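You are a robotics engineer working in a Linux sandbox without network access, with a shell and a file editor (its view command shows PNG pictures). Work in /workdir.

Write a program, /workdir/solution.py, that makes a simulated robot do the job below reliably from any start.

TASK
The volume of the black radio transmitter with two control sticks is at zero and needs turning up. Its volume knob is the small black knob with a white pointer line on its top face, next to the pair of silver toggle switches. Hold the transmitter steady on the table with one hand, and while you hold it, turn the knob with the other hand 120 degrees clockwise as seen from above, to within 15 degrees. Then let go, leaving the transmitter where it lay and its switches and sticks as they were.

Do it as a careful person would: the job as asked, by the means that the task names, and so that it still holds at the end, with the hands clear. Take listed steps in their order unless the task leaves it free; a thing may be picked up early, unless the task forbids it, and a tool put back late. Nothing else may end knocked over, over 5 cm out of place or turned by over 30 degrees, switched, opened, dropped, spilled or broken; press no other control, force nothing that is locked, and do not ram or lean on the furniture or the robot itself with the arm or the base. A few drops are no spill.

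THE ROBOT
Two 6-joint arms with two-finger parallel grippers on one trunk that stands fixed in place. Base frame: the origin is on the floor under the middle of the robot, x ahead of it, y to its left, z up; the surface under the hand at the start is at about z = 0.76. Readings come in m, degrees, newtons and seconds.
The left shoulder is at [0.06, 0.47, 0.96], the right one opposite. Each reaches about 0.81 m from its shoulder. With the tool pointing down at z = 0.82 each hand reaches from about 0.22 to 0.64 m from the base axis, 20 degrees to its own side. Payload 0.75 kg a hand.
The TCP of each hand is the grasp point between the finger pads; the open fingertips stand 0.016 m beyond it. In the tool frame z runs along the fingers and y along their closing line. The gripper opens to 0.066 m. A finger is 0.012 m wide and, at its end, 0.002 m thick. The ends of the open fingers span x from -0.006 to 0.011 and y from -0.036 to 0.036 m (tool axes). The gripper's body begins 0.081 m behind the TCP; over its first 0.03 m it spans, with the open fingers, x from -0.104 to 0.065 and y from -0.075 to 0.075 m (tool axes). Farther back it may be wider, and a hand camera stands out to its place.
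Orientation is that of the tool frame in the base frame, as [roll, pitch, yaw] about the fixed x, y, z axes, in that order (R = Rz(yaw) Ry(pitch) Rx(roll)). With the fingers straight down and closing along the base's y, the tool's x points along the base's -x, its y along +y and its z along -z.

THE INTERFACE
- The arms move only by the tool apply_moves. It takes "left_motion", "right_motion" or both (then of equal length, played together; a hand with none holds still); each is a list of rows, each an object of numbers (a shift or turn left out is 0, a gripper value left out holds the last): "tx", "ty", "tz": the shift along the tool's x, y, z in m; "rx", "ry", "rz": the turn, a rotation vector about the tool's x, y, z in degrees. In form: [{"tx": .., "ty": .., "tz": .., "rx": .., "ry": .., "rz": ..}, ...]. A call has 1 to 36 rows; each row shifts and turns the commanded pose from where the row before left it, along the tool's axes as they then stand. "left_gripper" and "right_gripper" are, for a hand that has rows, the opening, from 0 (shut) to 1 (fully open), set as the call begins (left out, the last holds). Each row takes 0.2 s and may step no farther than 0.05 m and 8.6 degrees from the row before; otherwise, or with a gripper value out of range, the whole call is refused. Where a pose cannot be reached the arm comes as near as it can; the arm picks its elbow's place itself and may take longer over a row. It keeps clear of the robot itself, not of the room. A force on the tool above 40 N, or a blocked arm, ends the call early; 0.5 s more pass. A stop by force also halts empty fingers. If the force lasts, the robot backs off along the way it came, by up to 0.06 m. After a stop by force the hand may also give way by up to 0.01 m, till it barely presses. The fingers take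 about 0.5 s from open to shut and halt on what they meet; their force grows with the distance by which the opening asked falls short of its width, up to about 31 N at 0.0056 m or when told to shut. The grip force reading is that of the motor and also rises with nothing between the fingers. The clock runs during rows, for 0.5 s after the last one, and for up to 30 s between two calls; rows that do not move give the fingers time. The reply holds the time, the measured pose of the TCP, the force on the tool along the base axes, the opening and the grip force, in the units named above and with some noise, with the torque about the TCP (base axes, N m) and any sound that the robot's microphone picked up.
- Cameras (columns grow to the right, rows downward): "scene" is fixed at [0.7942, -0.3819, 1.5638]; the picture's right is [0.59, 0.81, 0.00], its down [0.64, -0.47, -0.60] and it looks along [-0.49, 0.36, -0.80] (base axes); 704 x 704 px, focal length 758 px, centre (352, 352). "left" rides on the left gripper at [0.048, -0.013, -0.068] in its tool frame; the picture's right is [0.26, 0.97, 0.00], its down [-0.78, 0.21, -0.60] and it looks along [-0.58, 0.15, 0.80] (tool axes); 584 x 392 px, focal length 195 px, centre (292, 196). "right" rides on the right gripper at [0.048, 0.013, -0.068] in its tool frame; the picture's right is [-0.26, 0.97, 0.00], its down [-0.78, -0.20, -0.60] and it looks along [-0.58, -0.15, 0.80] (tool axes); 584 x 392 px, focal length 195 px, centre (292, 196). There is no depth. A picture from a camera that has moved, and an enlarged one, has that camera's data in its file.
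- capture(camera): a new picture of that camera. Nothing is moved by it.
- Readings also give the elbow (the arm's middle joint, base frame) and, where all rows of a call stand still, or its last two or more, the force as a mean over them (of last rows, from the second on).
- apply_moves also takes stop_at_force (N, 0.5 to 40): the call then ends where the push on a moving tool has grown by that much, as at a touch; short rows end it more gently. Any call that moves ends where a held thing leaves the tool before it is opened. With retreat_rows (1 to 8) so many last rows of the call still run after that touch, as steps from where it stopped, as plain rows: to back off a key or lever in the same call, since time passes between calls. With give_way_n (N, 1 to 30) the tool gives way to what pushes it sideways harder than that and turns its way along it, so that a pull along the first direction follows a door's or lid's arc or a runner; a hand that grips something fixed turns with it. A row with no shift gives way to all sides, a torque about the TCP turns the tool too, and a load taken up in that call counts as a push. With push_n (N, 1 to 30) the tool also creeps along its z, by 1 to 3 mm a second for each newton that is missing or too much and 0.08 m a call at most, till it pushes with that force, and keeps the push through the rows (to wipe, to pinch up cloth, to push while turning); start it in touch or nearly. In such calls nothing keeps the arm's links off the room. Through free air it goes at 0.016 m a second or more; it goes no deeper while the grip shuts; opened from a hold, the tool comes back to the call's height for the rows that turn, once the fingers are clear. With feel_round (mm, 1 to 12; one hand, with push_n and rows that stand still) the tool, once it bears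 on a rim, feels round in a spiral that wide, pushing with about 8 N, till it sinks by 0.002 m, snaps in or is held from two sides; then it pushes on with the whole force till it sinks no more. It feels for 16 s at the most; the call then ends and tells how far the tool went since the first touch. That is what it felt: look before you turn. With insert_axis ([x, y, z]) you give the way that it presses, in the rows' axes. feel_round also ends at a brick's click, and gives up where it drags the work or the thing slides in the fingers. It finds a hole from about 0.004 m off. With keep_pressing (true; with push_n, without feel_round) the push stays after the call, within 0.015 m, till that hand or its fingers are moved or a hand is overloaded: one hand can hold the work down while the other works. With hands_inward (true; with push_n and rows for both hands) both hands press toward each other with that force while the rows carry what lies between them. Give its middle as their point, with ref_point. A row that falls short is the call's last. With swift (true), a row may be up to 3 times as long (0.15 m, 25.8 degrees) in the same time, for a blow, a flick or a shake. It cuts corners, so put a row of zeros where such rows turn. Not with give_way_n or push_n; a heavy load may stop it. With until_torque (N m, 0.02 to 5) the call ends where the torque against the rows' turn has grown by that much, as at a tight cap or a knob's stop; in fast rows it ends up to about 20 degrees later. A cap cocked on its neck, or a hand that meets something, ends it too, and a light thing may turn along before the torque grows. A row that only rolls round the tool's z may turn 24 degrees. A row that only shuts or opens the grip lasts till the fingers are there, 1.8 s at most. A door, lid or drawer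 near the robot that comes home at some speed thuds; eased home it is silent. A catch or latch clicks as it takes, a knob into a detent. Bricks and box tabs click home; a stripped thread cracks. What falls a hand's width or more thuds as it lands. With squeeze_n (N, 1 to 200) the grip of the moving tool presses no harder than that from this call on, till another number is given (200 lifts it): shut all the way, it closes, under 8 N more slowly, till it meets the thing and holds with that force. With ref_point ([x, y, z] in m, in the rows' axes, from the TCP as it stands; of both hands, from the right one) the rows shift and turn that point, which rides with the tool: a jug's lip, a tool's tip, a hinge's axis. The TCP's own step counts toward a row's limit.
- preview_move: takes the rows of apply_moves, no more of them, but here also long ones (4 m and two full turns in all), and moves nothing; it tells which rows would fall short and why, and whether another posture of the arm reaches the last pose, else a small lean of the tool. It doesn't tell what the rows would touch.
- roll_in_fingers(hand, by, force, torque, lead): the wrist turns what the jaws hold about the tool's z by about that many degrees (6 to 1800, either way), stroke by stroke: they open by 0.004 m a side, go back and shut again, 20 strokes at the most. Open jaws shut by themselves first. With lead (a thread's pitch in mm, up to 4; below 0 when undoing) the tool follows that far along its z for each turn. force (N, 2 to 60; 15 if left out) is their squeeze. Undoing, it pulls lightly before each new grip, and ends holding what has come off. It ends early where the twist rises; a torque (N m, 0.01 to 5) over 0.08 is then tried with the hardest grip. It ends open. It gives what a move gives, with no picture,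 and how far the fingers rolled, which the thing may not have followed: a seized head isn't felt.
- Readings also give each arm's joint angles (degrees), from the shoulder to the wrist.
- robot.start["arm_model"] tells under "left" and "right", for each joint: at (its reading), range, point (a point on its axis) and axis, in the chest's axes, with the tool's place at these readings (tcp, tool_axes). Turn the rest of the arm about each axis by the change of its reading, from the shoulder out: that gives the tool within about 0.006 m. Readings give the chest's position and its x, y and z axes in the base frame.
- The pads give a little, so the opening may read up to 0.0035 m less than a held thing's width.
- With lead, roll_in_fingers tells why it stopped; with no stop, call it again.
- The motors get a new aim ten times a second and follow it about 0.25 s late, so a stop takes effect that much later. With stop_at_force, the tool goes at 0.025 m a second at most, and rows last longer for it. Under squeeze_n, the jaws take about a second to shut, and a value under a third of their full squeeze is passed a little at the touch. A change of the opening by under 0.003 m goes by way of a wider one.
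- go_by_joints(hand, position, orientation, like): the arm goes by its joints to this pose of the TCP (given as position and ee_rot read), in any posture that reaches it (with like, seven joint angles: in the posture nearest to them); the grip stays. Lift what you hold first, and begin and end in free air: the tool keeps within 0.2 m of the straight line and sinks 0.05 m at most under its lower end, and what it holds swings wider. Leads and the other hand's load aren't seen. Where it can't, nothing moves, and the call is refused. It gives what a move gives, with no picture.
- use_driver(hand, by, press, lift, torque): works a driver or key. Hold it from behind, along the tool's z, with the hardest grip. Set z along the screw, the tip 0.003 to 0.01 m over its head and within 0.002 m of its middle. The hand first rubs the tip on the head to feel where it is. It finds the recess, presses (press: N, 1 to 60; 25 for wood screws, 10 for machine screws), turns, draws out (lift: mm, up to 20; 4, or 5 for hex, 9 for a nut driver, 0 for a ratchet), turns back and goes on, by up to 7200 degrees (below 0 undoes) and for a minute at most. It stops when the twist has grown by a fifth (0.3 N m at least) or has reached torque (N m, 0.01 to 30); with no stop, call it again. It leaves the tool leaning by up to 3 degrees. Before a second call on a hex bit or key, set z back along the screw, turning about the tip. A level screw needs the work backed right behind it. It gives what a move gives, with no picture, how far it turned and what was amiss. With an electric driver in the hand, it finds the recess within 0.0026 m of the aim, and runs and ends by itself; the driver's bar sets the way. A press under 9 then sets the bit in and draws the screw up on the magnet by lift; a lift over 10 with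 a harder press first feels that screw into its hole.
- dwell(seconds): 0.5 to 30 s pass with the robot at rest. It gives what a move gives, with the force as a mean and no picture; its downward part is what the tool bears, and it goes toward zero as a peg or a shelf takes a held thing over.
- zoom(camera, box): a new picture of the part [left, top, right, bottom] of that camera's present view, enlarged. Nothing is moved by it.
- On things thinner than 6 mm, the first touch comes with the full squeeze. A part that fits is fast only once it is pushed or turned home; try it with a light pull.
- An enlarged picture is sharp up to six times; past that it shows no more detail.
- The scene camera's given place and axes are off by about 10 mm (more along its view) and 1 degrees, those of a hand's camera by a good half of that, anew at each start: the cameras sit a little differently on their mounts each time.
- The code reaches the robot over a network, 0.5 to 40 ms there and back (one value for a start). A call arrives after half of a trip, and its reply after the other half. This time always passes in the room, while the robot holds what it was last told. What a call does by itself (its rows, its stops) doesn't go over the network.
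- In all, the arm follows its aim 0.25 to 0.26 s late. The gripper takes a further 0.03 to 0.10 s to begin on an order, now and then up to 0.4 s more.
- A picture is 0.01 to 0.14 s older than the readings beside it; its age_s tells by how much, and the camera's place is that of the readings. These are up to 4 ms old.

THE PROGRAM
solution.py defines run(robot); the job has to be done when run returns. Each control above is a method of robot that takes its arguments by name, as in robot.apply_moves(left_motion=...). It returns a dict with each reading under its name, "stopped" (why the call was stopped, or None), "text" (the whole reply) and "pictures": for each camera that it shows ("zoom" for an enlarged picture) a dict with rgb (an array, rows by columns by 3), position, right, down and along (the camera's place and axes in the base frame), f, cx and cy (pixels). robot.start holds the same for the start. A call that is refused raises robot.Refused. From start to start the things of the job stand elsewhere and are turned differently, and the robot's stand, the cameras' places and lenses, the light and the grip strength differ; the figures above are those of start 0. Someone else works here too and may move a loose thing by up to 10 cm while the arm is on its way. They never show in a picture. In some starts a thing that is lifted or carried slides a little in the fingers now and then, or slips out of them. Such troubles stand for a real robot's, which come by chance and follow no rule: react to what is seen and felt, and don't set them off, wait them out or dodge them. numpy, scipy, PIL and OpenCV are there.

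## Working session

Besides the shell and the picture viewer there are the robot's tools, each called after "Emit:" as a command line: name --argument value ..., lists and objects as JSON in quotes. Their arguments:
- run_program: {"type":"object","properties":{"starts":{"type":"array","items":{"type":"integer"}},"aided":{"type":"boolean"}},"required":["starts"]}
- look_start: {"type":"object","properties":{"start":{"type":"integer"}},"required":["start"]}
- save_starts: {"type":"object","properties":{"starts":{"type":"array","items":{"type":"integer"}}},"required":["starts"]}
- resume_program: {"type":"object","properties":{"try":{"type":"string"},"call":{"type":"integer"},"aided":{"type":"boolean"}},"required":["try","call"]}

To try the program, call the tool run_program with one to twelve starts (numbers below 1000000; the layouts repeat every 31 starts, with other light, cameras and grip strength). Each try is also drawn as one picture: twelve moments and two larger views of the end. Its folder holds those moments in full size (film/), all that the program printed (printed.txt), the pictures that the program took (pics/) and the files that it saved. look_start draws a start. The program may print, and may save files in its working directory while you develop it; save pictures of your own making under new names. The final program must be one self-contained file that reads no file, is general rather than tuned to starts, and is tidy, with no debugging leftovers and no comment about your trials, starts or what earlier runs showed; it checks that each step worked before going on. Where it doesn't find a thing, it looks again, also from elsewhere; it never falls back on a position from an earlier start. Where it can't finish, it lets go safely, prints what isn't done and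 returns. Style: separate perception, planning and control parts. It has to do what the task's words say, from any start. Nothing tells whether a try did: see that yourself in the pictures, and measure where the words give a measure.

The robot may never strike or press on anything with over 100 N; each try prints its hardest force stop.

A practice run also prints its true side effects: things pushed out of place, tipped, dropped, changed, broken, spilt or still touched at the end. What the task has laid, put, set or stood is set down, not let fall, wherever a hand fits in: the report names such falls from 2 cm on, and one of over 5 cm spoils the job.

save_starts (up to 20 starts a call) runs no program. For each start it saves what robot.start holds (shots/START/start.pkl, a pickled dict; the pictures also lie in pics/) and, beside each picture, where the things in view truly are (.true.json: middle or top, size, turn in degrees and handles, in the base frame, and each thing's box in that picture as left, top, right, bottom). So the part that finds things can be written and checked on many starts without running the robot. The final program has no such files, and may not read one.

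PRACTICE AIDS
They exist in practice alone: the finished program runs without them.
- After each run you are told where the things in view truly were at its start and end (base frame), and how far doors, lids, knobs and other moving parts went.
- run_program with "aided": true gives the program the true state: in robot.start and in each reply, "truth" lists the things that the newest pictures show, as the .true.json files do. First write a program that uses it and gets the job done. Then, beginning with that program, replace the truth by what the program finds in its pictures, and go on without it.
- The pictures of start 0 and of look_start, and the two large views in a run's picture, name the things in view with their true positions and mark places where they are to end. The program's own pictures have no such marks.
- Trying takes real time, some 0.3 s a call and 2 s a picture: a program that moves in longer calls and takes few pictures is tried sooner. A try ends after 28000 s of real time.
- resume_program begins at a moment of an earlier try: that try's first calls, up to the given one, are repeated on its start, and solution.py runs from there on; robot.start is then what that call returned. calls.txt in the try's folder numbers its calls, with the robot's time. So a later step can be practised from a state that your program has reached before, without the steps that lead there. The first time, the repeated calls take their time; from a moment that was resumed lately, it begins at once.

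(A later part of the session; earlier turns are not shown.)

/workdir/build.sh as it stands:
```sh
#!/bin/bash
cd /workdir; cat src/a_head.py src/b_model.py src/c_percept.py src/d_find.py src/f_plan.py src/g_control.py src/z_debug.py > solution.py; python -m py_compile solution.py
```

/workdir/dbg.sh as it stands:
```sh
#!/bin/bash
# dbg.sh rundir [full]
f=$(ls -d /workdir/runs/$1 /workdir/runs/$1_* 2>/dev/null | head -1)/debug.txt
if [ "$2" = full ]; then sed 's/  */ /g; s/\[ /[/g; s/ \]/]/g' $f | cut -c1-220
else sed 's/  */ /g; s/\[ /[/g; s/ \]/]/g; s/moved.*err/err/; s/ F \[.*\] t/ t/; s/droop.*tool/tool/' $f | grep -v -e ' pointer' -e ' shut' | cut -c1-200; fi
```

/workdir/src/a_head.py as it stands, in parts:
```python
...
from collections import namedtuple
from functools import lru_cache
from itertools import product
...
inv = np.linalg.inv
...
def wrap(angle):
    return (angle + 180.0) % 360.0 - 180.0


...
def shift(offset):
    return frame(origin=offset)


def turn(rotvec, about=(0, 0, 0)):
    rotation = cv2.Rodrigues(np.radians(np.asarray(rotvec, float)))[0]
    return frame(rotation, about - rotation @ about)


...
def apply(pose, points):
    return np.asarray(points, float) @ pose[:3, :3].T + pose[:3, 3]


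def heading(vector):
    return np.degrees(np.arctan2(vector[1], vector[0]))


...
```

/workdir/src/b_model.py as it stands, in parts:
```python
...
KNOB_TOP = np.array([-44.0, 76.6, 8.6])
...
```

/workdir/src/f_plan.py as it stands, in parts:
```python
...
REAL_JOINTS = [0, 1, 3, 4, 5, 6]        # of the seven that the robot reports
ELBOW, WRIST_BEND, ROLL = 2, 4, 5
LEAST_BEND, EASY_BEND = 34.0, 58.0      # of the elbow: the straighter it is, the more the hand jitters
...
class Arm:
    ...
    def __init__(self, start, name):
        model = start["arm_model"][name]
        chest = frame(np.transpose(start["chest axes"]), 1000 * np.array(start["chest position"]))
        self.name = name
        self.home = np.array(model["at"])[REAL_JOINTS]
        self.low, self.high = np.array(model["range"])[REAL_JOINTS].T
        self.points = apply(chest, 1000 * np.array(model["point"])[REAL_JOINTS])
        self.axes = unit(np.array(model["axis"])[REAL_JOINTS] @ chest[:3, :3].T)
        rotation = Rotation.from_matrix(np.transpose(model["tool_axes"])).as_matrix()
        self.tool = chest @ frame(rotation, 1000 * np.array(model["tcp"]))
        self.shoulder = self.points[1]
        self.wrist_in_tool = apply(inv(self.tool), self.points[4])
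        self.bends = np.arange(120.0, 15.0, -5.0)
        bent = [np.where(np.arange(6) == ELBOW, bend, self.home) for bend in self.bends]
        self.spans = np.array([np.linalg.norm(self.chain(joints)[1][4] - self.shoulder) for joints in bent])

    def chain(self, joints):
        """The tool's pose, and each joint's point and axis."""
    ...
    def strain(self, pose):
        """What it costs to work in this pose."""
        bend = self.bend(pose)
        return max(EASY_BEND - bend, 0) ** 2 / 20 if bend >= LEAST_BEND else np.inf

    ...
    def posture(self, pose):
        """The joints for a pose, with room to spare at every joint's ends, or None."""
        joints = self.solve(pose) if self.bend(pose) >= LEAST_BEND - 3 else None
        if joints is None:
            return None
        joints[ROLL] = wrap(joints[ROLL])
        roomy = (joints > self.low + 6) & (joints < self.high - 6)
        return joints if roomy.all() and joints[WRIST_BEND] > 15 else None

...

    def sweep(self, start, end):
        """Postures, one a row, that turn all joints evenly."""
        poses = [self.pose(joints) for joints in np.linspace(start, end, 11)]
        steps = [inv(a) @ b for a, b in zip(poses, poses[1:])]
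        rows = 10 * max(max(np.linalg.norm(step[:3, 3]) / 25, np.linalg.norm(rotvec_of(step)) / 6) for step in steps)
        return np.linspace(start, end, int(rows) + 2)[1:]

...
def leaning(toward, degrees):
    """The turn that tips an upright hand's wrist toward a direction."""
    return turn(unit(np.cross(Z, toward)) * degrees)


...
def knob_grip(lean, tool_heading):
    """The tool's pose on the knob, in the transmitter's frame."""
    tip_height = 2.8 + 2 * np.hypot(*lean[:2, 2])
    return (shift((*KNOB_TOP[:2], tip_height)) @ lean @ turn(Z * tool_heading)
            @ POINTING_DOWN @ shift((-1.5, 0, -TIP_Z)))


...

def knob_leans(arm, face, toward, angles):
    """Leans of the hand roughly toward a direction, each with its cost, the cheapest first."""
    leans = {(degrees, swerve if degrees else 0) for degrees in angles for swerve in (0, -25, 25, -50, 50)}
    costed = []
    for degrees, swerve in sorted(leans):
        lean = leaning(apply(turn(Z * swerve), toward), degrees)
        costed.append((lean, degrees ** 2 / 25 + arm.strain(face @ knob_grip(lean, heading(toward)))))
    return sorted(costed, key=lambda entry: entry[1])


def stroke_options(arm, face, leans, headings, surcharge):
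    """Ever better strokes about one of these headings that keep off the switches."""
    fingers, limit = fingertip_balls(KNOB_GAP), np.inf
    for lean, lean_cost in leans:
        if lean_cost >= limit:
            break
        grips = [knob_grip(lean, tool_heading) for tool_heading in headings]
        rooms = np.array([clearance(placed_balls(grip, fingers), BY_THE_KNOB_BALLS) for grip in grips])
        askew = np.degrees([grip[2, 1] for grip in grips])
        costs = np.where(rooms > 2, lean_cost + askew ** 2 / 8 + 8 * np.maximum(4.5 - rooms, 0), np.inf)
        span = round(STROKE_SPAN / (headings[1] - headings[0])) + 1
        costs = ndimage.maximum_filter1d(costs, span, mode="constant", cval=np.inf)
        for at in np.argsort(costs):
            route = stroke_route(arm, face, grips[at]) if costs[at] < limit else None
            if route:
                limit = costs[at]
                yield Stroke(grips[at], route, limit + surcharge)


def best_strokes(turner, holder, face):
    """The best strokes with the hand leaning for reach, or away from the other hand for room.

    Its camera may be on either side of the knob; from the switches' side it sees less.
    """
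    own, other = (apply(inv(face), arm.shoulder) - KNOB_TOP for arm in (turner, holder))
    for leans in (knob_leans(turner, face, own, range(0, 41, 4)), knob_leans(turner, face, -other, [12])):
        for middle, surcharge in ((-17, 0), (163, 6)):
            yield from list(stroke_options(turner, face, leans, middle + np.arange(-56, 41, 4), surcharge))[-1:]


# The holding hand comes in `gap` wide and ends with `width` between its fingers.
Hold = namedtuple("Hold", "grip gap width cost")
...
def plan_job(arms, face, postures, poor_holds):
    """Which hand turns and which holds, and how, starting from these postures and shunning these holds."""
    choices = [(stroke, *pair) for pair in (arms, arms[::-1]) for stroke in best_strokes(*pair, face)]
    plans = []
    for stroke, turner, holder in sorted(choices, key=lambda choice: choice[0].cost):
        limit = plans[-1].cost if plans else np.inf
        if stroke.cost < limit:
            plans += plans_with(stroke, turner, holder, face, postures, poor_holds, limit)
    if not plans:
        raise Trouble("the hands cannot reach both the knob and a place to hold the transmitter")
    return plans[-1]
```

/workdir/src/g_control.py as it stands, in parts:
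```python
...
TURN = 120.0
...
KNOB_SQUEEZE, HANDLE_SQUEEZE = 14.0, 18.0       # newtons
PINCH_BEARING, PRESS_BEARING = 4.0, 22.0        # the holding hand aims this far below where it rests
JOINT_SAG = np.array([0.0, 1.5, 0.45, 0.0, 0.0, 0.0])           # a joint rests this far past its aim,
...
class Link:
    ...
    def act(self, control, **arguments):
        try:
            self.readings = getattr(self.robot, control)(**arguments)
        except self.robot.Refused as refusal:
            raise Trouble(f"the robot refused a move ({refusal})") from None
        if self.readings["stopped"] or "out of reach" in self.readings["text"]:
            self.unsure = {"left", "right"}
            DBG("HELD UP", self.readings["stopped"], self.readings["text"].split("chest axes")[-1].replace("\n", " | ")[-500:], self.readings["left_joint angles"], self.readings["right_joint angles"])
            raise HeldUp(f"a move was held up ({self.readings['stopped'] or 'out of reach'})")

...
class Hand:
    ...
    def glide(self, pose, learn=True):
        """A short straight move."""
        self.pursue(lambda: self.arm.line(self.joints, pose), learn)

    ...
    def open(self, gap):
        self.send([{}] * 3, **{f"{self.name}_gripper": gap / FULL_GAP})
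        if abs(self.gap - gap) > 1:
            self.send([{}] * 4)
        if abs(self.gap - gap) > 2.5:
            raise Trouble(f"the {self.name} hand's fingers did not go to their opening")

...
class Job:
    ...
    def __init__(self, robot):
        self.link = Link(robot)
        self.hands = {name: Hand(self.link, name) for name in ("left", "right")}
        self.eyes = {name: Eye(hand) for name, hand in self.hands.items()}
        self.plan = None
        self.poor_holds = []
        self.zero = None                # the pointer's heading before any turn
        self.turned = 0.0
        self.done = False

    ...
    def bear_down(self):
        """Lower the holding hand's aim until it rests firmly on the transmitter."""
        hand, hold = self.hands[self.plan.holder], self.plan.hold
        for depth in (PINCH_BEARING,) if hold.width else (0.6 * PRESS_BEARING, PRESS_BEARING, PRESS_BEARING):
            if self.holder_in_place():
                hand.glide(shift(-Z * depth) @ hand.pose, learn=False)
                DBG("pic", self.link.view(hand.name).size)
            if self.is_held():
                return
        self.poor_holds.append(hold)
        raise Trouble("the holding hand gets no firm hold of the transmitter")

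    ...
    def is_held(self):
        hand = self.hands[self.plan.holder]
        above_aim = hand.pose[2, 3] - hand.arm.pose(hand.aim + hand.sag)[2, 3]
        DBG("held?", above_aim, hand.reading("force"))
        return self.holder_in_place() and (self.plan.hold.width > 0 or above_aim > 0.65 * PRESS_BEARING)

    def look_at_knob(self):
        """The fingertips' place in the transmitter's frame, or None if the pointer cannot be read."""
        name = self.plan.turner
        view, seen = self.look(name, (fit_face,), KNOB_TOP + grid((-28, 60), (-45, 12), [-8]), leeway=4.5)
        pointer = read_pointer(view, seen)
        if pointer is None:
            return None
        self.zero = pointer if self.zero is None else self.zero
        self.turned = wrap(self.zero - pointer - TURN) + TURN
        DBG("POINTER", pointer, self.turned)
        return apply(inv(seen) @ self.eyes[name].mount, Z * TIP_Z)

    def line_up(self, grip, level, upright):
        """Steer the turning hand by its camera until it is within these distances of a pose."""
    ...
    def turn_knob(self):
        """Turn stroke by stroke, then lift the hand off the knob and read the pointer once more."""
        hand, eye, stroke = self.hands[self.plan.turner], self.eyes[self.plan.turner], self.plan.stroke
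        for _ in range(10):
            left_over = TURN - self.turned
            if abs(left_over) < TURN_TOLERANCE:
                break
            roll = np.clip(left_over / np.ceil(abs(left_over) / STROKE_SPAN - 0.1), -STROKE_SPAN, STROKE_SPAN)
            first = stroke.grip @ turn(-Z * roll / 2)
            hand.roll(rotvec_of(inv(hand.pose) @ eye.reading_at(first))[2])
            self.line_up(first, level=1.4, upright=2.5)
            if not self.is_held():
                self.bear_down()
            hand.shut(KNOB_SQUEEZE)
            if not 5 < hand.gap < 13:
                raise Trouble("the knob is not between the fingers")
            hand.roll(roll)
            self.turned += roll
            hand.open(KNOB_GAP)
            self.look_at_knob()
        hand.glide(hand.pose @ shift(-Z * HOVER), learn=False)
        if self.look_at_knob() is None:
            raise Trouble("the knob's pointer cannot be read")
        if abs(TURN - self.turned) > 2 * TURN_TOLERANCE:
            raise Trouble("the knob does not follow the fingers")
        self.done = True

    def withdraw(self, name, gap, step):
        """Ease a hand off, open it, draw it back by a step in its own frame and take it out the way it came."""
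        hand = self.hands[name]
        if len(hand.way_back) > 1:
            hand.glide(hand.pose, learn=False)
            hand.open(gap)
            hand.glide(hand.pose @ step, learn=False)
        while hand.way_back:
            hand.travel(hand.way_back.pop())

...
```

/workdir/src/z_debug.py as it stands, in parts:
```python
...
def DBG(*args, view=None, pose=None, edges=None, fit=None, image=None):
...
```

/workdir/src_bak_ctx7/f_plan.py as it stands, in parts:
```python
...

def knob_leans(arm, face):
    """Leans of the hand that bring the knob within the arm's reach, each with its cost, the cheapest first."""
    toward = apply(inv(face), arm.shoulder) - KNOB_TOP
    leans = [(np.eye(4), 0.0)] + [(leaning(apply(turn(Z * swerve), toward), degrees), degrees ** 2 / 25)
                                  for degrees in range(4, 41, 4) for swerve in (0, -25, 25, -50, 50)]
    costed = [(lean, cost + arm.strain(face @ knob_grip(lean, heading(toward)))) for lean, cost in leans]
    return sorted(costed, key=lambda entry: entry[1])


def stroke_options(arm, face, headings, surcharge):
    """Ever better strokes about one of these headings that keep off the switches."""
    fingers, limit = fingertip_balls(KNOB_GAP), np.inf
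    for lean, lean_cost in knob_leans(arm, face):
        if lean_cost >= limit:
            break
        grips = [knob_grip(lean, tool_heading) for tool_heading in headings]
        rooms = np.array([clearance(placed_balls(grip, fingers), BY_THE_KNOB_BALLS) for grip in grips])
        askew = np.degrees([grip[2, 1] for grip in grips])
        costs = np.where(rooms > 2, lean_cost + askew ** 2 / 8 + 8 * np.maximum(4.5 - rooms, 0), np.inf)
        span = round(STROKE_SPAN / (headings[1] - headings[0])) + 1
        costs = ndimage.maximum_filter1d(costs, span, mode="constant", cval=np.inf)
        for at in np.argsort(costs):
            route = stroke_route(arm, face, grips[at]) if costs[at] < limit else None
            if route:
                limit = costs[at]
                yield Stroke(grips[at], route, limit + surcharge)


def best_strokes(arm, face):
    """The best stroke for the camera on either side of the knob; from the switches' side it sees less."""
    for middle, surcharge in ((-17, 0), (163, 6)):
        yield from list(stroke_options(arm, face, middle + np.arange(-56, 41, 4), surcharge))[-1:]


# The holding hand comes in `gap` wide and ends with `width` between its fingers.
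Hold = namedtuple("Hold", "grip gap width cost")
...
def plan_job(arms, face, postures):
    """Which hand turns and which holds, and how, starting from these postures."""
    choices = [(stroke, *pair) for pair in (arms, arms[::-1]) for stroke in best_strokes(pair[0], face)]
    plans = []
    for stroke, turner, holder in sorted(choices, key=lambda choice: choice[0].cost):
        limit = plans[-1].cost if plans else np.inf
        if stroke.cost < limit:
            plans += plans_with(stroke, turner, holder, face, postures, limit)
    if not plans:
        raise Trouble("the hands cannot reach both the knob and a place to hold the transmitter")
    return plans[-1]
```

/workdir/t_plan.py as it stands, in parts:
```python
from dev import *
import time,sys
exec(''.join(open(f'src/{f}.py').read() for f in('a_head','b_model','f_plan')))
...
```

Emit:
run_program --starts '[32]'

```text
start 32: the program ran to its end; ended at 72 s after 37 calls; force stops 0; side effects: none; picture: runs/025_start32/film.png
truly, at the start (base frame, m): radio transmitter middle [0.336, 0.206, 0.786], turned -164.0 degrees; transmitter volume knob middle [0.4, 0.144, 0.815], turned to 0.0 degrees (shut 0.0, open 240.0); transmitter bind button middle [0.325, 0.227, 0.816], slid to -0.0 (shut 0.0, open 0.001); transmitter power button middle [0.311, 0.223, 0.816], slid to -0.0 (shut 0.0, open 0.001); transmitter beeper button middle [0.338, 0.23, 0.816], slid to -0.0 (shut 0.0, open 0.001); transmitter calibrate button middle [0.351, 0.234, 0.816], slid to -0.0 (shut 0.0, open 0.001); pitch stick middle [0.285, 0.165, 0.83], turned to 0.0 degrees (shut 0.0, open 25.0); throttle stick middle [0.397, 0.206, 0.828], turned to -25.0 degrees (shut -25.0, open 25.0); roll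 gimbal middle [0.285, 0.165, 0.811], turned to -0.0 degrees (shut 0.0, open 25.0); yaw gimbal middle [0.399, 0.197, 0.811], turned to 0.0 degrees (shut 0.0, open 25.0); transmitter backlight switch middle [0.3, 0.122, 0.82], turned to -22.0 degrees (shut -22.0, open 22.0)
truly, at the end (base frame, m): radio transmitter middle [0.336, 0.206, 0.786], turned -164.0 degrees; transmitter volume knob middle [0.4, 0.144, 0.815], turned to 0.0 degrees (shut 0.0, open 240.0); transmitter backlight switch middle [0.3, 0.122, 0.82], turned to -22.0 degrees (shut -22.0, open 22.0); transmitter calibrate button middle [0.351, 0.234, 0.816], slid to -0.0 (shut 0.0, open 0.001); transmitter beeper button middle [0.338, 0.23, 0.816], slid to -0.0 (shut 0.0, open 0.001); transmitter bind button middle [0.325, 0.227, 0.816], slid to -0.0 (shut 0.0, open 0.001); transmitter power button middle [0.311, 0.223, 0.816], slid to -0.0 (shut 0.0, open 0.001); throttle stick middle [0.397, 0.206, 0.828], turned to -25.0 degrees (shut -25.0, open 25.0); pitch stick middle [0.285, 0.165, 0.83], turned to 0.0 degrees (shut 0.0, open 25.0); transmitter arm switch middle [0.416, 0.141, 0.82], turned to -22.0 degrees (shut -22.0, open 22.0); roll gimbal middle [0.285, 0.165, 0.811], turned to 0.0 degrees (shut 0.0, open 25.0); yaw gimbal middle [0.399, 0.198, 0.811], turned to 0.0 degrees (shut 0.0, open 25.0); transmitter mode switch middle [0.417, 0.158, 0.82], turned to -22.0 degrees (shut -22.0, open 22.0); front right motor middle [0.255, 0.788, 0.97], turned to -0.0 degrees (shut 0.0, open 360.0); monitor power button middle [0.414, 0.73, 0.785], slid to -0.0 (shut 0.0, open 0.001); monitor source button middle [0.411, 0.743, 0.785], slid to -0.0 (shut 0.0, open 0.001)
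truly, parts that move: transmitter volume knob turns from 0 (shut) to 240 (open) degrees: 0 at the start, 0 to 0 on the way, 0 at the end; transmitter bind button slides from 0 (shut) to 1 (open) mm: -0 at the start, -0 to -0 on the way, -0 at the end; transmitter power button slides from 0 (shut) to 1 (open) mm: -0 at the start, -0 to -0 on the way, -0 at the end; transmitter beeper button slides from 0 (shut) to 1 (open) mm: -0 at the start, -0 to -0 on the way, -0 at the end; transmitter calibrate button slides from 0 (shut) to 1 (open) mm: -0 at the start, -0 to -0 on the way, -0 at the end; pitch stick turns from 0 (shut) to 25 (open) degrees: 0 at the start, 0 to 0 on the way, 0 at the end; throttle stick turns from -25 (shut) to 25 (open) degrees: -25 at the start, -25 to -25 on the way, -25 at the end; roll gimbal turns from 0 (shut) to 25 (open) degrees: -0 at the start, -0 to -0 on the way, 0 at the end
13 [-0.6, -2.2, 0.5] [0.01, 0.15, 0.09]
14 [-3.0, -7.3, 7.6] [0.06, -0.22, -0.13]
18 [2.9, 6.2, 3.0] [0.14, -0.21, -0.08]
22 [1.7, 1.1, 6.5] [0.05, 0.05, 0.27]
```

```bash
cd /workdir && ./dbg.sh 025_start32 full | tail -32; grep HELD runs/025_start32/debug.txt | cut -c1-1800; grep -n "HELD" -A14 runs/023_start32/debug.txt | cut -c1-200 | head -5;  sed -n 30,43p runs/023_start32/debug.txt | cut -c1-260
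```

```text
15 right moved [0.2 5.16 -1.91 7.22 -2.46 -7.56] miss [0.05 0.03 0.21 0.68 -0.03 -0.84] sag [1.51 0.35] fr [1.19 0.33] err [-1.24 -0.44 -1.31] F [-0.9, 0.3, -1.8] t 39.3
16 fit 292 397 0.42
17 right face [339.03 201.51 809.86] -164.3 change [-0.49 0.23 -0.64] droop [-0.9 -0.28 0.] tool [91.14 69.13 44.83]
18 right moved [-0.01 4.72 -3.75 4.98 -0.43 -5.3] miss [-0.02 0.13 0.01 -0.98 -0.2 0.9] sag [1.51 0.39] fr [1.19 0.37] err [1.13 -0.87 -1.87] F [-3.0, -6.4, -1.8] t 42.5
19 right moved [0. 1.5 0.03 4.3 -0.98 -4.46] miss [0.05 -0.37 -0.01 -0.5 -0.09 0.36] sag [1.54 0.39] fr [1.16 0.38] err [0.3 0.83 3.9] F [-2.2, -3.9, 1.7] t 44.1
20 held? 4.386525854398997 [-0.6, -2.2, 0.5]
21 in place? 0.0 [1.74 0.19 -1.48]
22 fit 362 503 0.18
23 left face [338.23 205.76 810.2] -162.6 change [-1.96 -1.65 1.66] droop [-1.61 -1.64 0.] tool [-35.2 -212.07 216.22]
24 in place? 0.0 [1.74 0.19 -1.48]
25 right moved [0. 1.66 -0.06 5.1 -0.94 -5.26] miss [-0.01 -1.21 -0.15 -1. -0.07 0.56] sag [1.54 0.39] fr [1.16 0.38] err [2.16 3.02 13.86] F [-5.4, -8.2, 6.8] t 47.7
26 held? 13.891732045664753 [-3.0, -7.3, 7.6]
27 in place? 0.0 [3.88 3.33 -1.59]
28 fit 355 491 0.19
29 left face [340.45 207.79 808.45] -162.7 change [2.22 2.03 -1.75] droop [-1.19 -2.13 0.] tool [-32.39 -210.8 218.04]
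30 in place? 0.0 [3.88 3.33 -1.59]
31 right moved [0. 2.16 -0.13 7.43 -1.04 -7.63] miss [-0.01 -1.08 -0.63 1.16 -0.25 -1.57] sag [1.54 0.39] fr [1.16 0.38] err [3.24 6.34 17.04] F [2.8, 7.1, 3.3] t 51.6
32 held? 17.016398980212898 [2.9, 6.2, 3.0]
33 in place? 0.0 [7.02 9.46 -2.57]
34 fit 355 487 0.19
35 left face [340.34 207.6 808.28] -162.7 change [-0.11 -0.19 -0.17] droop [-1.19 -2.14 0.] tool [-32.38 -210.9 218.29]
36 in place? 0.0 [7.02 9.46 -2.57]
37 right moved [0. 2.68 -0.28 10.61 -0.84 -10.85] miss [-0.01 -1.41 -0.78 -0.22 -0.16 -0.15] sag [1.54 0.39] fr [1.16 0.38] err [3.79 7.1 20.97] F [0.8, 1.2, 6.4] t 55.5
38 held? 20.96652500840287 [1.7, 1.1, 6.5]
39 in place? 0.0 [10.81 16.57 -3.61]
40 fit 350 480 0.19
41 left face [340.42 207.7 808.42] -162.7 change [0.08 0.1 0.14] droop [-1.2 -2.1 0.] tool [-32.3 -210.84 218.4]
42 in place? 0.0 [10.81 16.57 -3.61]
43 right moved [0. 0. 0. 0. 0. 0.] miss [-0.03 -0.03 -0.04 -0.6 0.09 0.4] sag [1.54 0.39] fr [1.16 0.38] err [0.16 -0.14 0.19] F [-3.4, -2.6, -0.3] t 58.9
44 right moved [-0.57 -8.78 7.24 -6.46 0.94 6.26] miss [-0.09 0.05 -0.04 0.26 0.15 -0.46] sag [1.54 0.39] fr [1.16 0.38] err [0.39 -0.07 -0.23] F [1.7, 4.4, -3.4] t 62.6
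45 right moved [-0.97 -10.46 -6.79 -41.6 19.4 43.9] miss [0.06 -0.05 0.48 0.2 -0.3 -0.4] sag [1.54 0.39] fr [1.16 0.38] err [-1.02 -0.85 -2.25] F [2.1, 2.8, -0.2] t 64.9
46 right moved [-12.45 -16.67 5.43 -9.99 32.92 167.9] miss [0.16 -0.5 -0.02 -0.21 -0.11 0.] sag [1.53 0.46] fr [1.15 0.45] err [-0.66 0.11 4.19] F [8.6, 10.9, 6.1] t 71.9
43:43 HELD UP time: 56.4
44-left_position: [0.3088, 0.4183, 1.027]
45-left_ee_rot: [-155.2, -1.1, -179.9]
46-left_force: [2.0, 1.1, -0.2]
47-left_moment: [0.01, 0.01, 0.06]
30 in place? 0.1 [ 2.98  2.68 -1.35]
31 right moved [ 0.    2.17 -0.15  7.77 -0.96 -7.97] miss [-0.1  -1.17 -0.6   1.02  0.07 -1.43] sag [1.49 0.53] fr [1.21 0.49] err [ 3.24  5.92 17.47] F [1.4, 5.1, 2.2] t 48.9
32 held? 17.360843960550255 [2.6, 5.2, 3.0]
33 in place? 0.1 [ 6.21  8.4  -1.99]
34 fit 352 486 0.19
35 left face [340.03 207.81 808.55] -162.8 change [ 1.02  1.06 -0.75] droop [-1.22 -2.08  0.  ] tool [ -32.3  -210.51  218.72]
36 in place? 0.1 [ 6.21  8.4  -1.99]
37 right moved [  0.     2.69  -0.29  10.66  -0.72 -10.9 ] miss [-0.01 -1.53 -0.62 -0.86  0.01  0.5 ] sag [1.49 0.53] fr [1.21 0.49] err [ 2.96  6.39 20.88] F [-0.2, -1.9, 7.1] t 52.8
38 held? 20.7181729739782 [-1.4, -2.6, 7.6]
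39 in place? 0.1 [ 9.18 14.94 -3.27]
40 fit 366 481 0.18
41 left face [340.4  208.01 808.49] -162.9 change [ 0.37  0.2  -0.06] droop [-1.21 -2.14  0.  ] tool [ -31.57 -210.47  218.86]
42 in place? 0.1 [ 9.18 14.94 -3.27]
43 HELD UP time: 56.4
```

```bash
cd /workdir && python - <<'E'
s=open('src/f_plan.py').read()
old=s[s.index('def knob_leans(arm, face, toward, angles):'):s.index('def stroke_options(')]
new='''def knob_leans(arm, face):
    """Leans of the hand that bring the knob within the arm's reach, each with its cost, the cheapest first."""
    toward = apply(inv(face), arm.shoulder) - KNOB_TOP
    leans = [(np.eye(4), 0.0)] + [(leaning(apply(turn(Z * swerve), toward), degrees), degrees ** 2 / 25)
                                  for degrees in range(4, 41, 4) for swerve in (0, -25, 25, -50, 50)]
    costed = [(lean, cost + arm.strain(face @ knob_grip(lean, heading(toward)))) for lean, cost in leans]
    return sorted(costed, key=lambda entry: entry[1])


'''
s=s.replace(old,new)
s=s.replace('def stroke_options(arm, face, leans, headings, surcharge):','def stroke_options(arm, face, headings, surcharge):')
s=s.replace('for lean, lean_cost in leans:','for lean, lean_cost in knob_leans(arm, face):')
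old=s[s.index('def best_strokes(turner, holder, face):'):s.index('# The holding hand comes in')]
new='''def best_strokes(arm, face):
    """The best stroke for the camera on either side of the knob; from the switches' side it sees less."""
    for middle, surcharge in ((-17, 0), (163, 6)):
        yield from list(stroke_options(arm, face, middle + np.arange(-56, 41, 4), surcharge))[-1:]


'''
s=s.replace(old,new)
s=s.replace('best_strokes(*pair, face)','best_strokes(pair[0], face)')
s=s.replace('ELBOW, WRIST_BEND, ROLL = 2, 4, 5','SHOULDER, ELBOW, WRIST_BEND, ROLL = 1, 2, 4, 5')
s=s.replace('self.shoulder = self.points[1]','self.shoulder = self.points[SHOULDER]')
s=s.replace('joints[WRIST_BEND] > 15','joints[WRIST_BEND] > 22')
s=s.replace('''    def sweep(self, start, end):''','''    def lowered(self, joints, depth):
        """The tool's pose when the shoulder alone lowers it: aimed there, a hand presses without shoving."""
        tool, points, axes = self.chain(joints)
        rise = np.radians(np.cross(axes[SHOULDER], tool[:3, 3] - points[SHOULDER]))[2]
        return turn(axes[SHOULDER] * -depth / rise, points[SHOULDER]) @ tool

    def sweep(self, start, end):''')
open('src/f_plan.py','w').write(s)

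s=open('src/g_control.py').read()
s=s.replace("hand.glide(shift(-Z * depth) @ hand.pose, learn=False)","hand.glide(hand.arm.lowered(hand.joints, depth), learn=False)")
s=s.replace("PINCH_BEARING, PRESS_BEARING = 4.0, 22.0 ","PINCH_BEARING, PRESS_BEARING = 5.0, 20.0 ")
s=s.replace('''        self.zero = None                # the pointer's heading before any turn
        self.turned = 0.0
''','''        self.zeros = []                 # the pointer's heading, as read before the first stroke
        self.strokes = 0
        self.turned = 0.0
''')
s=s.replace('''        self.zero = pointer if self.zero is None else self.zero
        self.turned = wrap(self.zero - pointer - TURN) + TURN
''','''        if not self.strokes:
            self.zeros.append(pointer)
        self.turned = np.median(wrap(np.array(self.zeros) - pointer - TURN)) + TURN
''')
s=s.replace('''            self.line_up(first, level=1.4, upright=2.5)
            if not self.is_held():
                self.bear_down()
''','''            self.line_up(first, level=1.4, upright=2.5 - 3 * abs(first[2, 1]))
            if not self.is_held():
                self.bear_down()
            self.strokes += 1
''')
s=s.replace('''            hand.glide(hand.pose, learn=False)
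            hand.open(gap)
            hand.glide(hand.pose @ step, learn=False)
''','''            hand.glide(hand.pose, learn=False)
            hand.open(gap)
            with suppress(Trouble):
                hand.glide(hand.pose @ step, learn=False)
''')
s=s.replace('''DBG("HELD UP", self.readings["stopped"], self.readings["text"].split("chest axes")[-1].replace("\\n", " | ")[-500:], self.readings["left_joint angles"], self.readings["right_joint angles"])''',
 '''DBG("HELD UP", self.readings["stopped"], [l for l in self.readings["text"].splitlines() if "reach" in l or "joint" in l])''')
open('src/g_control.py','w').write(s)
s=open('src/a_head.py').read()
s=s.replace("from functools import","from contextlib import suppress\nfrom functools import")
open('src/a_head.py','w').write(s)
E
./build.sh; python t_plan.py 26 15 & python t_plan.py 0 27 1; wait
```

```text
26 68 l lean 0 ask 0 hd -17 elb 103 c 1 | hold [-97. -49.  -5.] lean 50 w 0.0 c 49 elb 53 apart 47 room 36 x [-0.  1.  0.] [50. 61. 53. 40. 23. 40.] 4
0 70 r lean 12 ask 6 hd -44 elb 57 c 28 | hold [ 83. -22.   5.] lean 45 w 0.0 c 47 elb 55 apart 49 room 10 x [-0.7 -0.3  0.6] [ 35.  58.  55.  30.  28. 113.] 7
15 73 l lean 0 ask 0 hd -17 elb 106 c 1 | hold [-97. -51.  -5.] lean 50 w 0.0 c 47 elb 52 apart 59 room 28 x [ 0.7 -0.1  0.7] [ 47.  61.  52.  53.  36. 119.] 3
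27 92 r lean 8 ask 7 hd -17 elb 48 c 25 | hold [ 84. -24.   6.] lean 40 w 0.0 c 44 elb 54 apart 54 room 19 x [-0.8  0.6  0.3] [34. 56. 54. 22. 33. 81.] 4
1 -164 l lean 4 ask 1 hd -17 elb 90 c 1 | hold [20. 77. 13.] lean 75 w 0.0 c 72 elb 86 apart 27 room 13 x [ 0.9 -0.3 -0.4] [ 59.  52.  86. 143.  37. -90.] 8
```

Emit:
run_program --starts '[62,63,71,108,119,120,51,52,49,53,55,61]'

```text
start 62: the program ran to its end; ended at 137 s after 95 calls; force stops 0; side effects: none; picture: runs/026_start62/film.png
truly, at the start (base frame, m): radio transmitter middle [0.554, -0.038, 0.786], turned 70.0 degrees; transmitter volume knob middle [0.467, -0.052, 0.815], turned to 0.0 degrees (shut 0.0, open 240.0); transmitter arm switch middle [0.455, -0.063, 0.82], turned to -22.0 degrees (shut -22.0, open 22.0); transmitter mode switch middle [0.468, -0.075, 0.82], turned to -22.0 degrees (shut -22.0, open 22.0); transmitter backlight switch middle [0.509, 0.041, 0.82], turned to -22.0 degrees (shut -22.0, open 22.0); throttle stick middle [0.519, -0.087, 0.828], turned to -25.0 degrees (shut -25.0, open 25.0); yaw gimbal middle [0.511, -0.084, 0.811], turned to 0.0 degrees (shut 0.0, open 25.0); pitch stick middle [0.551, 0.028, 0.83], turned to 0.0 degrees (shut 0.0, open 25.0); roll gimbal middle [0.551, 0.028, 0.811], turned to -0.0 degrees (shut 0.0, open 25.0); transmitter calibrate button middle [0.569, -0.067, 0.816], slid to -0.0 (shut 0.0, open 0.001); transmitter beeper button middle [0.573, -0.054, 0.816], slid to -0.0 (shut 0.0, open 0.001); transmitter bind button middle [0.578, -0.041, 0.816], slid to -0.0 (shut 0.0, open 0.001); transmitter power button middle [0.583, -0.028, 0.816], slid to -0.0 (shut 0.0, open 0.001)
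truly, at the end (base frame, m): radio transmitter middle [0.555, -0.038, 0.786], turned 71.0 degrees; transmitter volume knob middle [0.468, -0.055, 0.815], turned to 120.5 degrees (shut 0.0, open 240.0); transmitter backlight switch middle [0.508, 0.04, 0.82], turned to -22.0 degrees (shut -22.0, open 22.0); front right motor middle [0.737, 0.277, 0.97], turned to -0.0 degrees (shut 0.0, open 360.0); throttle stick middle [0.521, -0.088, 0.828], turned to -25.0 degrees (shut -25.0, open 25.0); pitch stick middle [0.551, 0.027, 0.83], turned to -0.0 degrees (shut 0.0, open 25.0); transmitter mode switch middle [0.469, -0.078, 0.82], turned to -22.0 degrees (shut -22.0, open 22.0); yaw gimbal middle [0.512, -0.085, 0.811], turned to -0.0 degrees (shut 0.0, open 25.0); transmitter arm switch middle [0.456, -0.066, 0.82], turned to -22.0 degrees (shut -22.0, open 22.0); roll gimbal middle [0.551, 0.027, 0.811], turned to -0.0 degrees (shut 0.0, open 25.0); transmitter calibrate button middle [0.57, -0.067, 0.816], slid to -0.0 (shut 0.0, open 0.001); transmitter beeper button middle [0.574, -0.054, 0.816], slid to -0.0 (shut 0.0, open 0.001); transmitter bind button middle [0.579, -0.041, 0.816], slid to -0.0 (shut 0.0, open 0.001); transmitter power button middle [0.583, -0.028, 0.816], slid to -0.0 (shut 0.0, open 0.001); blue battery plug middle [0.538, -0.534, 0.764], turned -6.0 degrees; camera power button middle [0.731, 0.473, 0.906], slid to -0.0 (shut 0.0, open 0.001)
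truly, parts that move: transmitter volume knob turns from 0 (shut) to 240 (open) degrees: 0 at the start, 0 to 124.6 on the way, 120.5 at the end; transmitter arm switch turns from -22 (shut) to 22 (open) degrees: -22 at the start, -22 to -22 on the way, -22 at the end; transmitter mode switch turns from -22 (shut) to 22 (open) degrees: -22 at the start, -22 to -22 on the way, -22 at the end; transmitter backlight switch turns from -22 (shut) to 22 (open) degrees: -22 at the start, -22 to -22 on the way, -22 at the end; throttle stick turns from -25 (shut) to 25 (open) degrees: -25 at the start, -25 to -25 on the way, -25 at the end; yaw gimbal turns from 0 (shut) to 25 (open) degrees: 0 at the start, 0 to 0 on the way, -0 at the end; pitch stick turns from 0 (shut) to 25 (open) degrees: 0 at the start, 0 to 0 on the way, -0 at the end; roll gimbal turns from 0 (shut) to 25 (open) degrees: -0 at the start, -0 to -0 on the way, -0 at the end
Done: the knob is turned 121 degrees clockwise and the hands are clear.

start 63: the program ran to its end; ended at 125 s after 77 calls; force stops 0; side effects: none; picture: runs/026_start63/film.png
truly, at the start (base frame, m): radio transmitter middle [0.336, 0.206, 0.786], turned -164.0 degrees; transmitter volume knob middle [0.4, 0.144, 0.815], turned to 0.0 degrees (shut 0.0, open 240.0); transmitter calibrate button middle [0.351, 0.234, 0.816], slid to -0.0 (shut 0.0, open 0.001); throttle stick middle [0.397, 0.206, 0.828], turned to -25.0 degrees (shut -25.0, open 25.0); transmitter beeper button middle [0.338, 0.23, 0.816], slid to -0.0 (shut 0.0, open 0.001); yaw gimbal middle [0.399, 0.197, 0.811], turned to 0.0 degrees (shut 0.0, open 25.0); transmitter mode switch middle [0.417, 0.158, 0.82], turned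 to -22.0 degrees (shut -22.0, open 22.0); pitch stick middle [0.285, 0.165, 0.83], turned to 0.0 degrees (shut 0.0, open 25.0); transmitter arm switch middle [0.416, 0.141, 0.82], turned to -22.0 degrees (shut -22.0, open 22.0); roll gimbal middle [0.285, 0.165, 0.811], turned to -0.0 degrees (shut 0.0, open 25.0)
truly, at the end (base frame, m): radio transmitter middle [0.339, 0.208, 0.786], turned -165.0 degrees; transmitter volume knob middle [0.401, 0.145, 0.815], turned to 119.1 degrees (shut 0.0, open 240.0); throttle stick middle [0.399, 0.207, 0.828], turned to -25.0 degrees (shut -25.0, open 25.0); transmitter calibrate button middle [0.354, 0.236, 0.816], slid to -0.0 (shut 0.0, open 0.001); transmitter beeper button middle [0.341, 0.233, 0.816], slid to -0.0 (shut 0.0, open 0.001); transmitter bind button middle [0.327, 0.229, 0.816], slid to -0.0 (shut 0.0, open 0.001); yaw gimbal middle [0.402, 0.199, 0.811], turned to -0.0 degrees (shut 0.0, open 25.0); transmitter power button middle [0.314, 0.225, 0.816], slid to -0.0 (shut 0.0, open 0.001); transmitter arm switch middle [0.417, 0.142, 0.82], turned to -22.0 degrees (shut -22.0, open 22.0); pitch stick middle [0.287, 0.168, 0.83], turned to -0.0 degrees (shut 0.0, open 25.0); roll gimbal middle [0.287, 0.168, 0.811], turned to -0.0 degrees (shut 0.0, open 25.0)
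truly, parts that move: transmitter volume knob turns from 0 (shut) to 240 (open) degrees: 0 at the start, 0 to 119.1 on the way, 119.1 at the end; transmitter calibrate button slides from 0 (shut) to 1 (open) mm: -0 at the start, -0 to -0 on the way, -0 at the end; throttle stick turns from -25 (shut) to 25 (open) degrees: -25 at the start, -25 to -25 on the way, -25 at the end; transmitter beeper button slides from 0 (shut) to 1 (open) mm: -0 at the start, -0 to -0 on the way, -0 at the end; yaw gimbal turns from 0 (shut) to 25 (open) degrees: 0 at the start, 0 to 0 on the way, -0 at the end; transmitter mode switch turns from -22 (shut) to 22 (open) degrees: -22 at the start, -22 to -22 on the way, -22 at the end; pitch stick turns from 0 (shut) to 25 (open) degrees: 0 at the start, 0 to 0 on the way, -0 at the end; transmitter arm switch turns from -22 (shut) to 22 (open) degrees: -22 at the start, -22 to -22 on the way, -22 at the end
Done: the knob is turned 120 degrees clockwise and the hands are clear.

start 71: the program ran to its end; ended at 132 s after 91 calls; force stops 0; side effects: none; picture: runs/026_start71/film.png
truly, at the start (base frame, m): radio transmitter middle [0.451, 0.18, 0.786], turned 148.0 degrees; transmitter volume knob middle [0.448, 0.091, 0.815], turned to 0.0 degrees (shut 0.0, open 240.0); pitch stick middle [0.387, 0.19, 0.83], turned to 0.0 degrees (shut 0.0, open 25.0); transmitter power button middle [0.448, 0.209, 0.816], slid to -0.0 (shut 0.0, open 0.001); roll gimbal middle [0.387, 0.19, 0.811], turned to -0.0 degrees (shut 0.0, open 25.0); transmitter bind button middle [0.459, 0.202, 0.816], slid to -0.0 (shut 0.0, open 0.001); transmitter backlight switch middle [0.364, 0.151, 0.82], turned to -22.0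 degrees (shut -22.0, open 22.0); transmitter beeper button middle [0.471, 0.195, 0.816], slid to -0.0 (shut 0.0, open 0.001); transmitter calibrate button middle [0.483, 0.187, 0.816], slid to -0.0 (shut 0.0, open 0.001); throttle stick middle [0.492, 0.135, 0.828], turned to -25.0 degrees (shut -25.0, open 25.0); transmitter arm switch middle [0.456, 0.077, 0.82], turned to -22.0 degrees (shut -22.0, open 22.0); yaw gimbal middle [0.487, 0.127, 0.811], turned to 0.0 degrees (shut 0.0, open 25.0); transmitter mode switch middle [0.47, 0.087, 0.82], turned to -22.0 degrees (shut -22.0, open 22.0)
truly, at the end (base frame, m): radio transmitter middle [0.451, 0.179, 0.786], turned 147.0 degrees; transmitter volume knob middle [0.446, 0.091, 0.815], turned to 119.1 degrees (shut 0.0, open 240.0); transmitter arm switch middle [0.454, 0.076, 0.82], turned to -22.0 degrees (shut -22.0, open 22.0); transmitter mode switch middle [0.468, 0.086, 0.82], turned to -22.0 degrees (shut -22.0, open 22.0); throttle stick middle [0.491, 0.133, 0.828], turned to -25.0 degrees (shut -25.0, open 25.0); transmitter backlight switch middle [0.364, 0.152, 0.82], turned to -22.0 degrees (shut -22.0, open 22.0); yaw gimbal middle [0.486, 0.126, 0.811], turned to 0.0 degrees (shut 0.0, open 25.0); transmitter power button middle [0.448, 0.209, 0.816], slid to -0.0 (shut 0.0, open 0.001); pitch stick middle [0.387, 0.191, 0.83], turned to 0.0 degrees (shut 0.0, open 25.0); transmitter bind button middle [0.46, 0.201, 0.816], slid to -0.0 (shut 0.0, open 0.001); roll gimbal middle [0.387, 0.191, 0.811], turned to 0.0 degrees (shut 0.0, open 25.0); transmitter beeper button middle [0.471, 0.194, 0.816], slid to -0.0 (shut 0.0, open 0.001); transmitter calibrate button middle [0.483, 0.186, 0.816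], slid to -0.0 (shut 0.0, open 0.001)
truly, parts that move: transmitter volume knob turns from 0 (shut) to 240 (open) degrees: 0 at the start, 0 to 119.1 on the way, 119.1 at the end; pitch stick turns from 0 (shut) to 25 (open) degrees: 0 at the start, 0 to 0 on the way, 0 at the end; transmitter power button slides from 0 (shut) to 1 (open) mm: -0 at the start, -0 to -0 on the way, -0 at the end; roll gimbal turns from 0 (shut) to 25 (open) degrees: -0 at the start, -0 to -0 on the way, 0 at the end; transmitter bind button slides from 0 (shut) to 1 (open) mm: -0 at the start, -0 to -0 on the way, -0 at the end; transmitter backlight switch turns from -22 (shut) to 22 (open) degrees: -22 at the start, -22 to -22 on the way, -22 at the end; transmitter beeper button slides from 0 (shut) to 1 (open) mm: -0 at the start, -0 to -0 on the way, -0 at the end; transmitter calibrate button slides from 0 (shut) to 1 (open) mm: -0 at the start, -0 to -0 on the way, -0 at the end
Done: the knob is turned 120 degrees clockwise and the hands are clear.

start 108: the program ran to its end; ended at 118 s after 75 calls; force stops 0; side effects: none; picture: runs/026_start108/film.png
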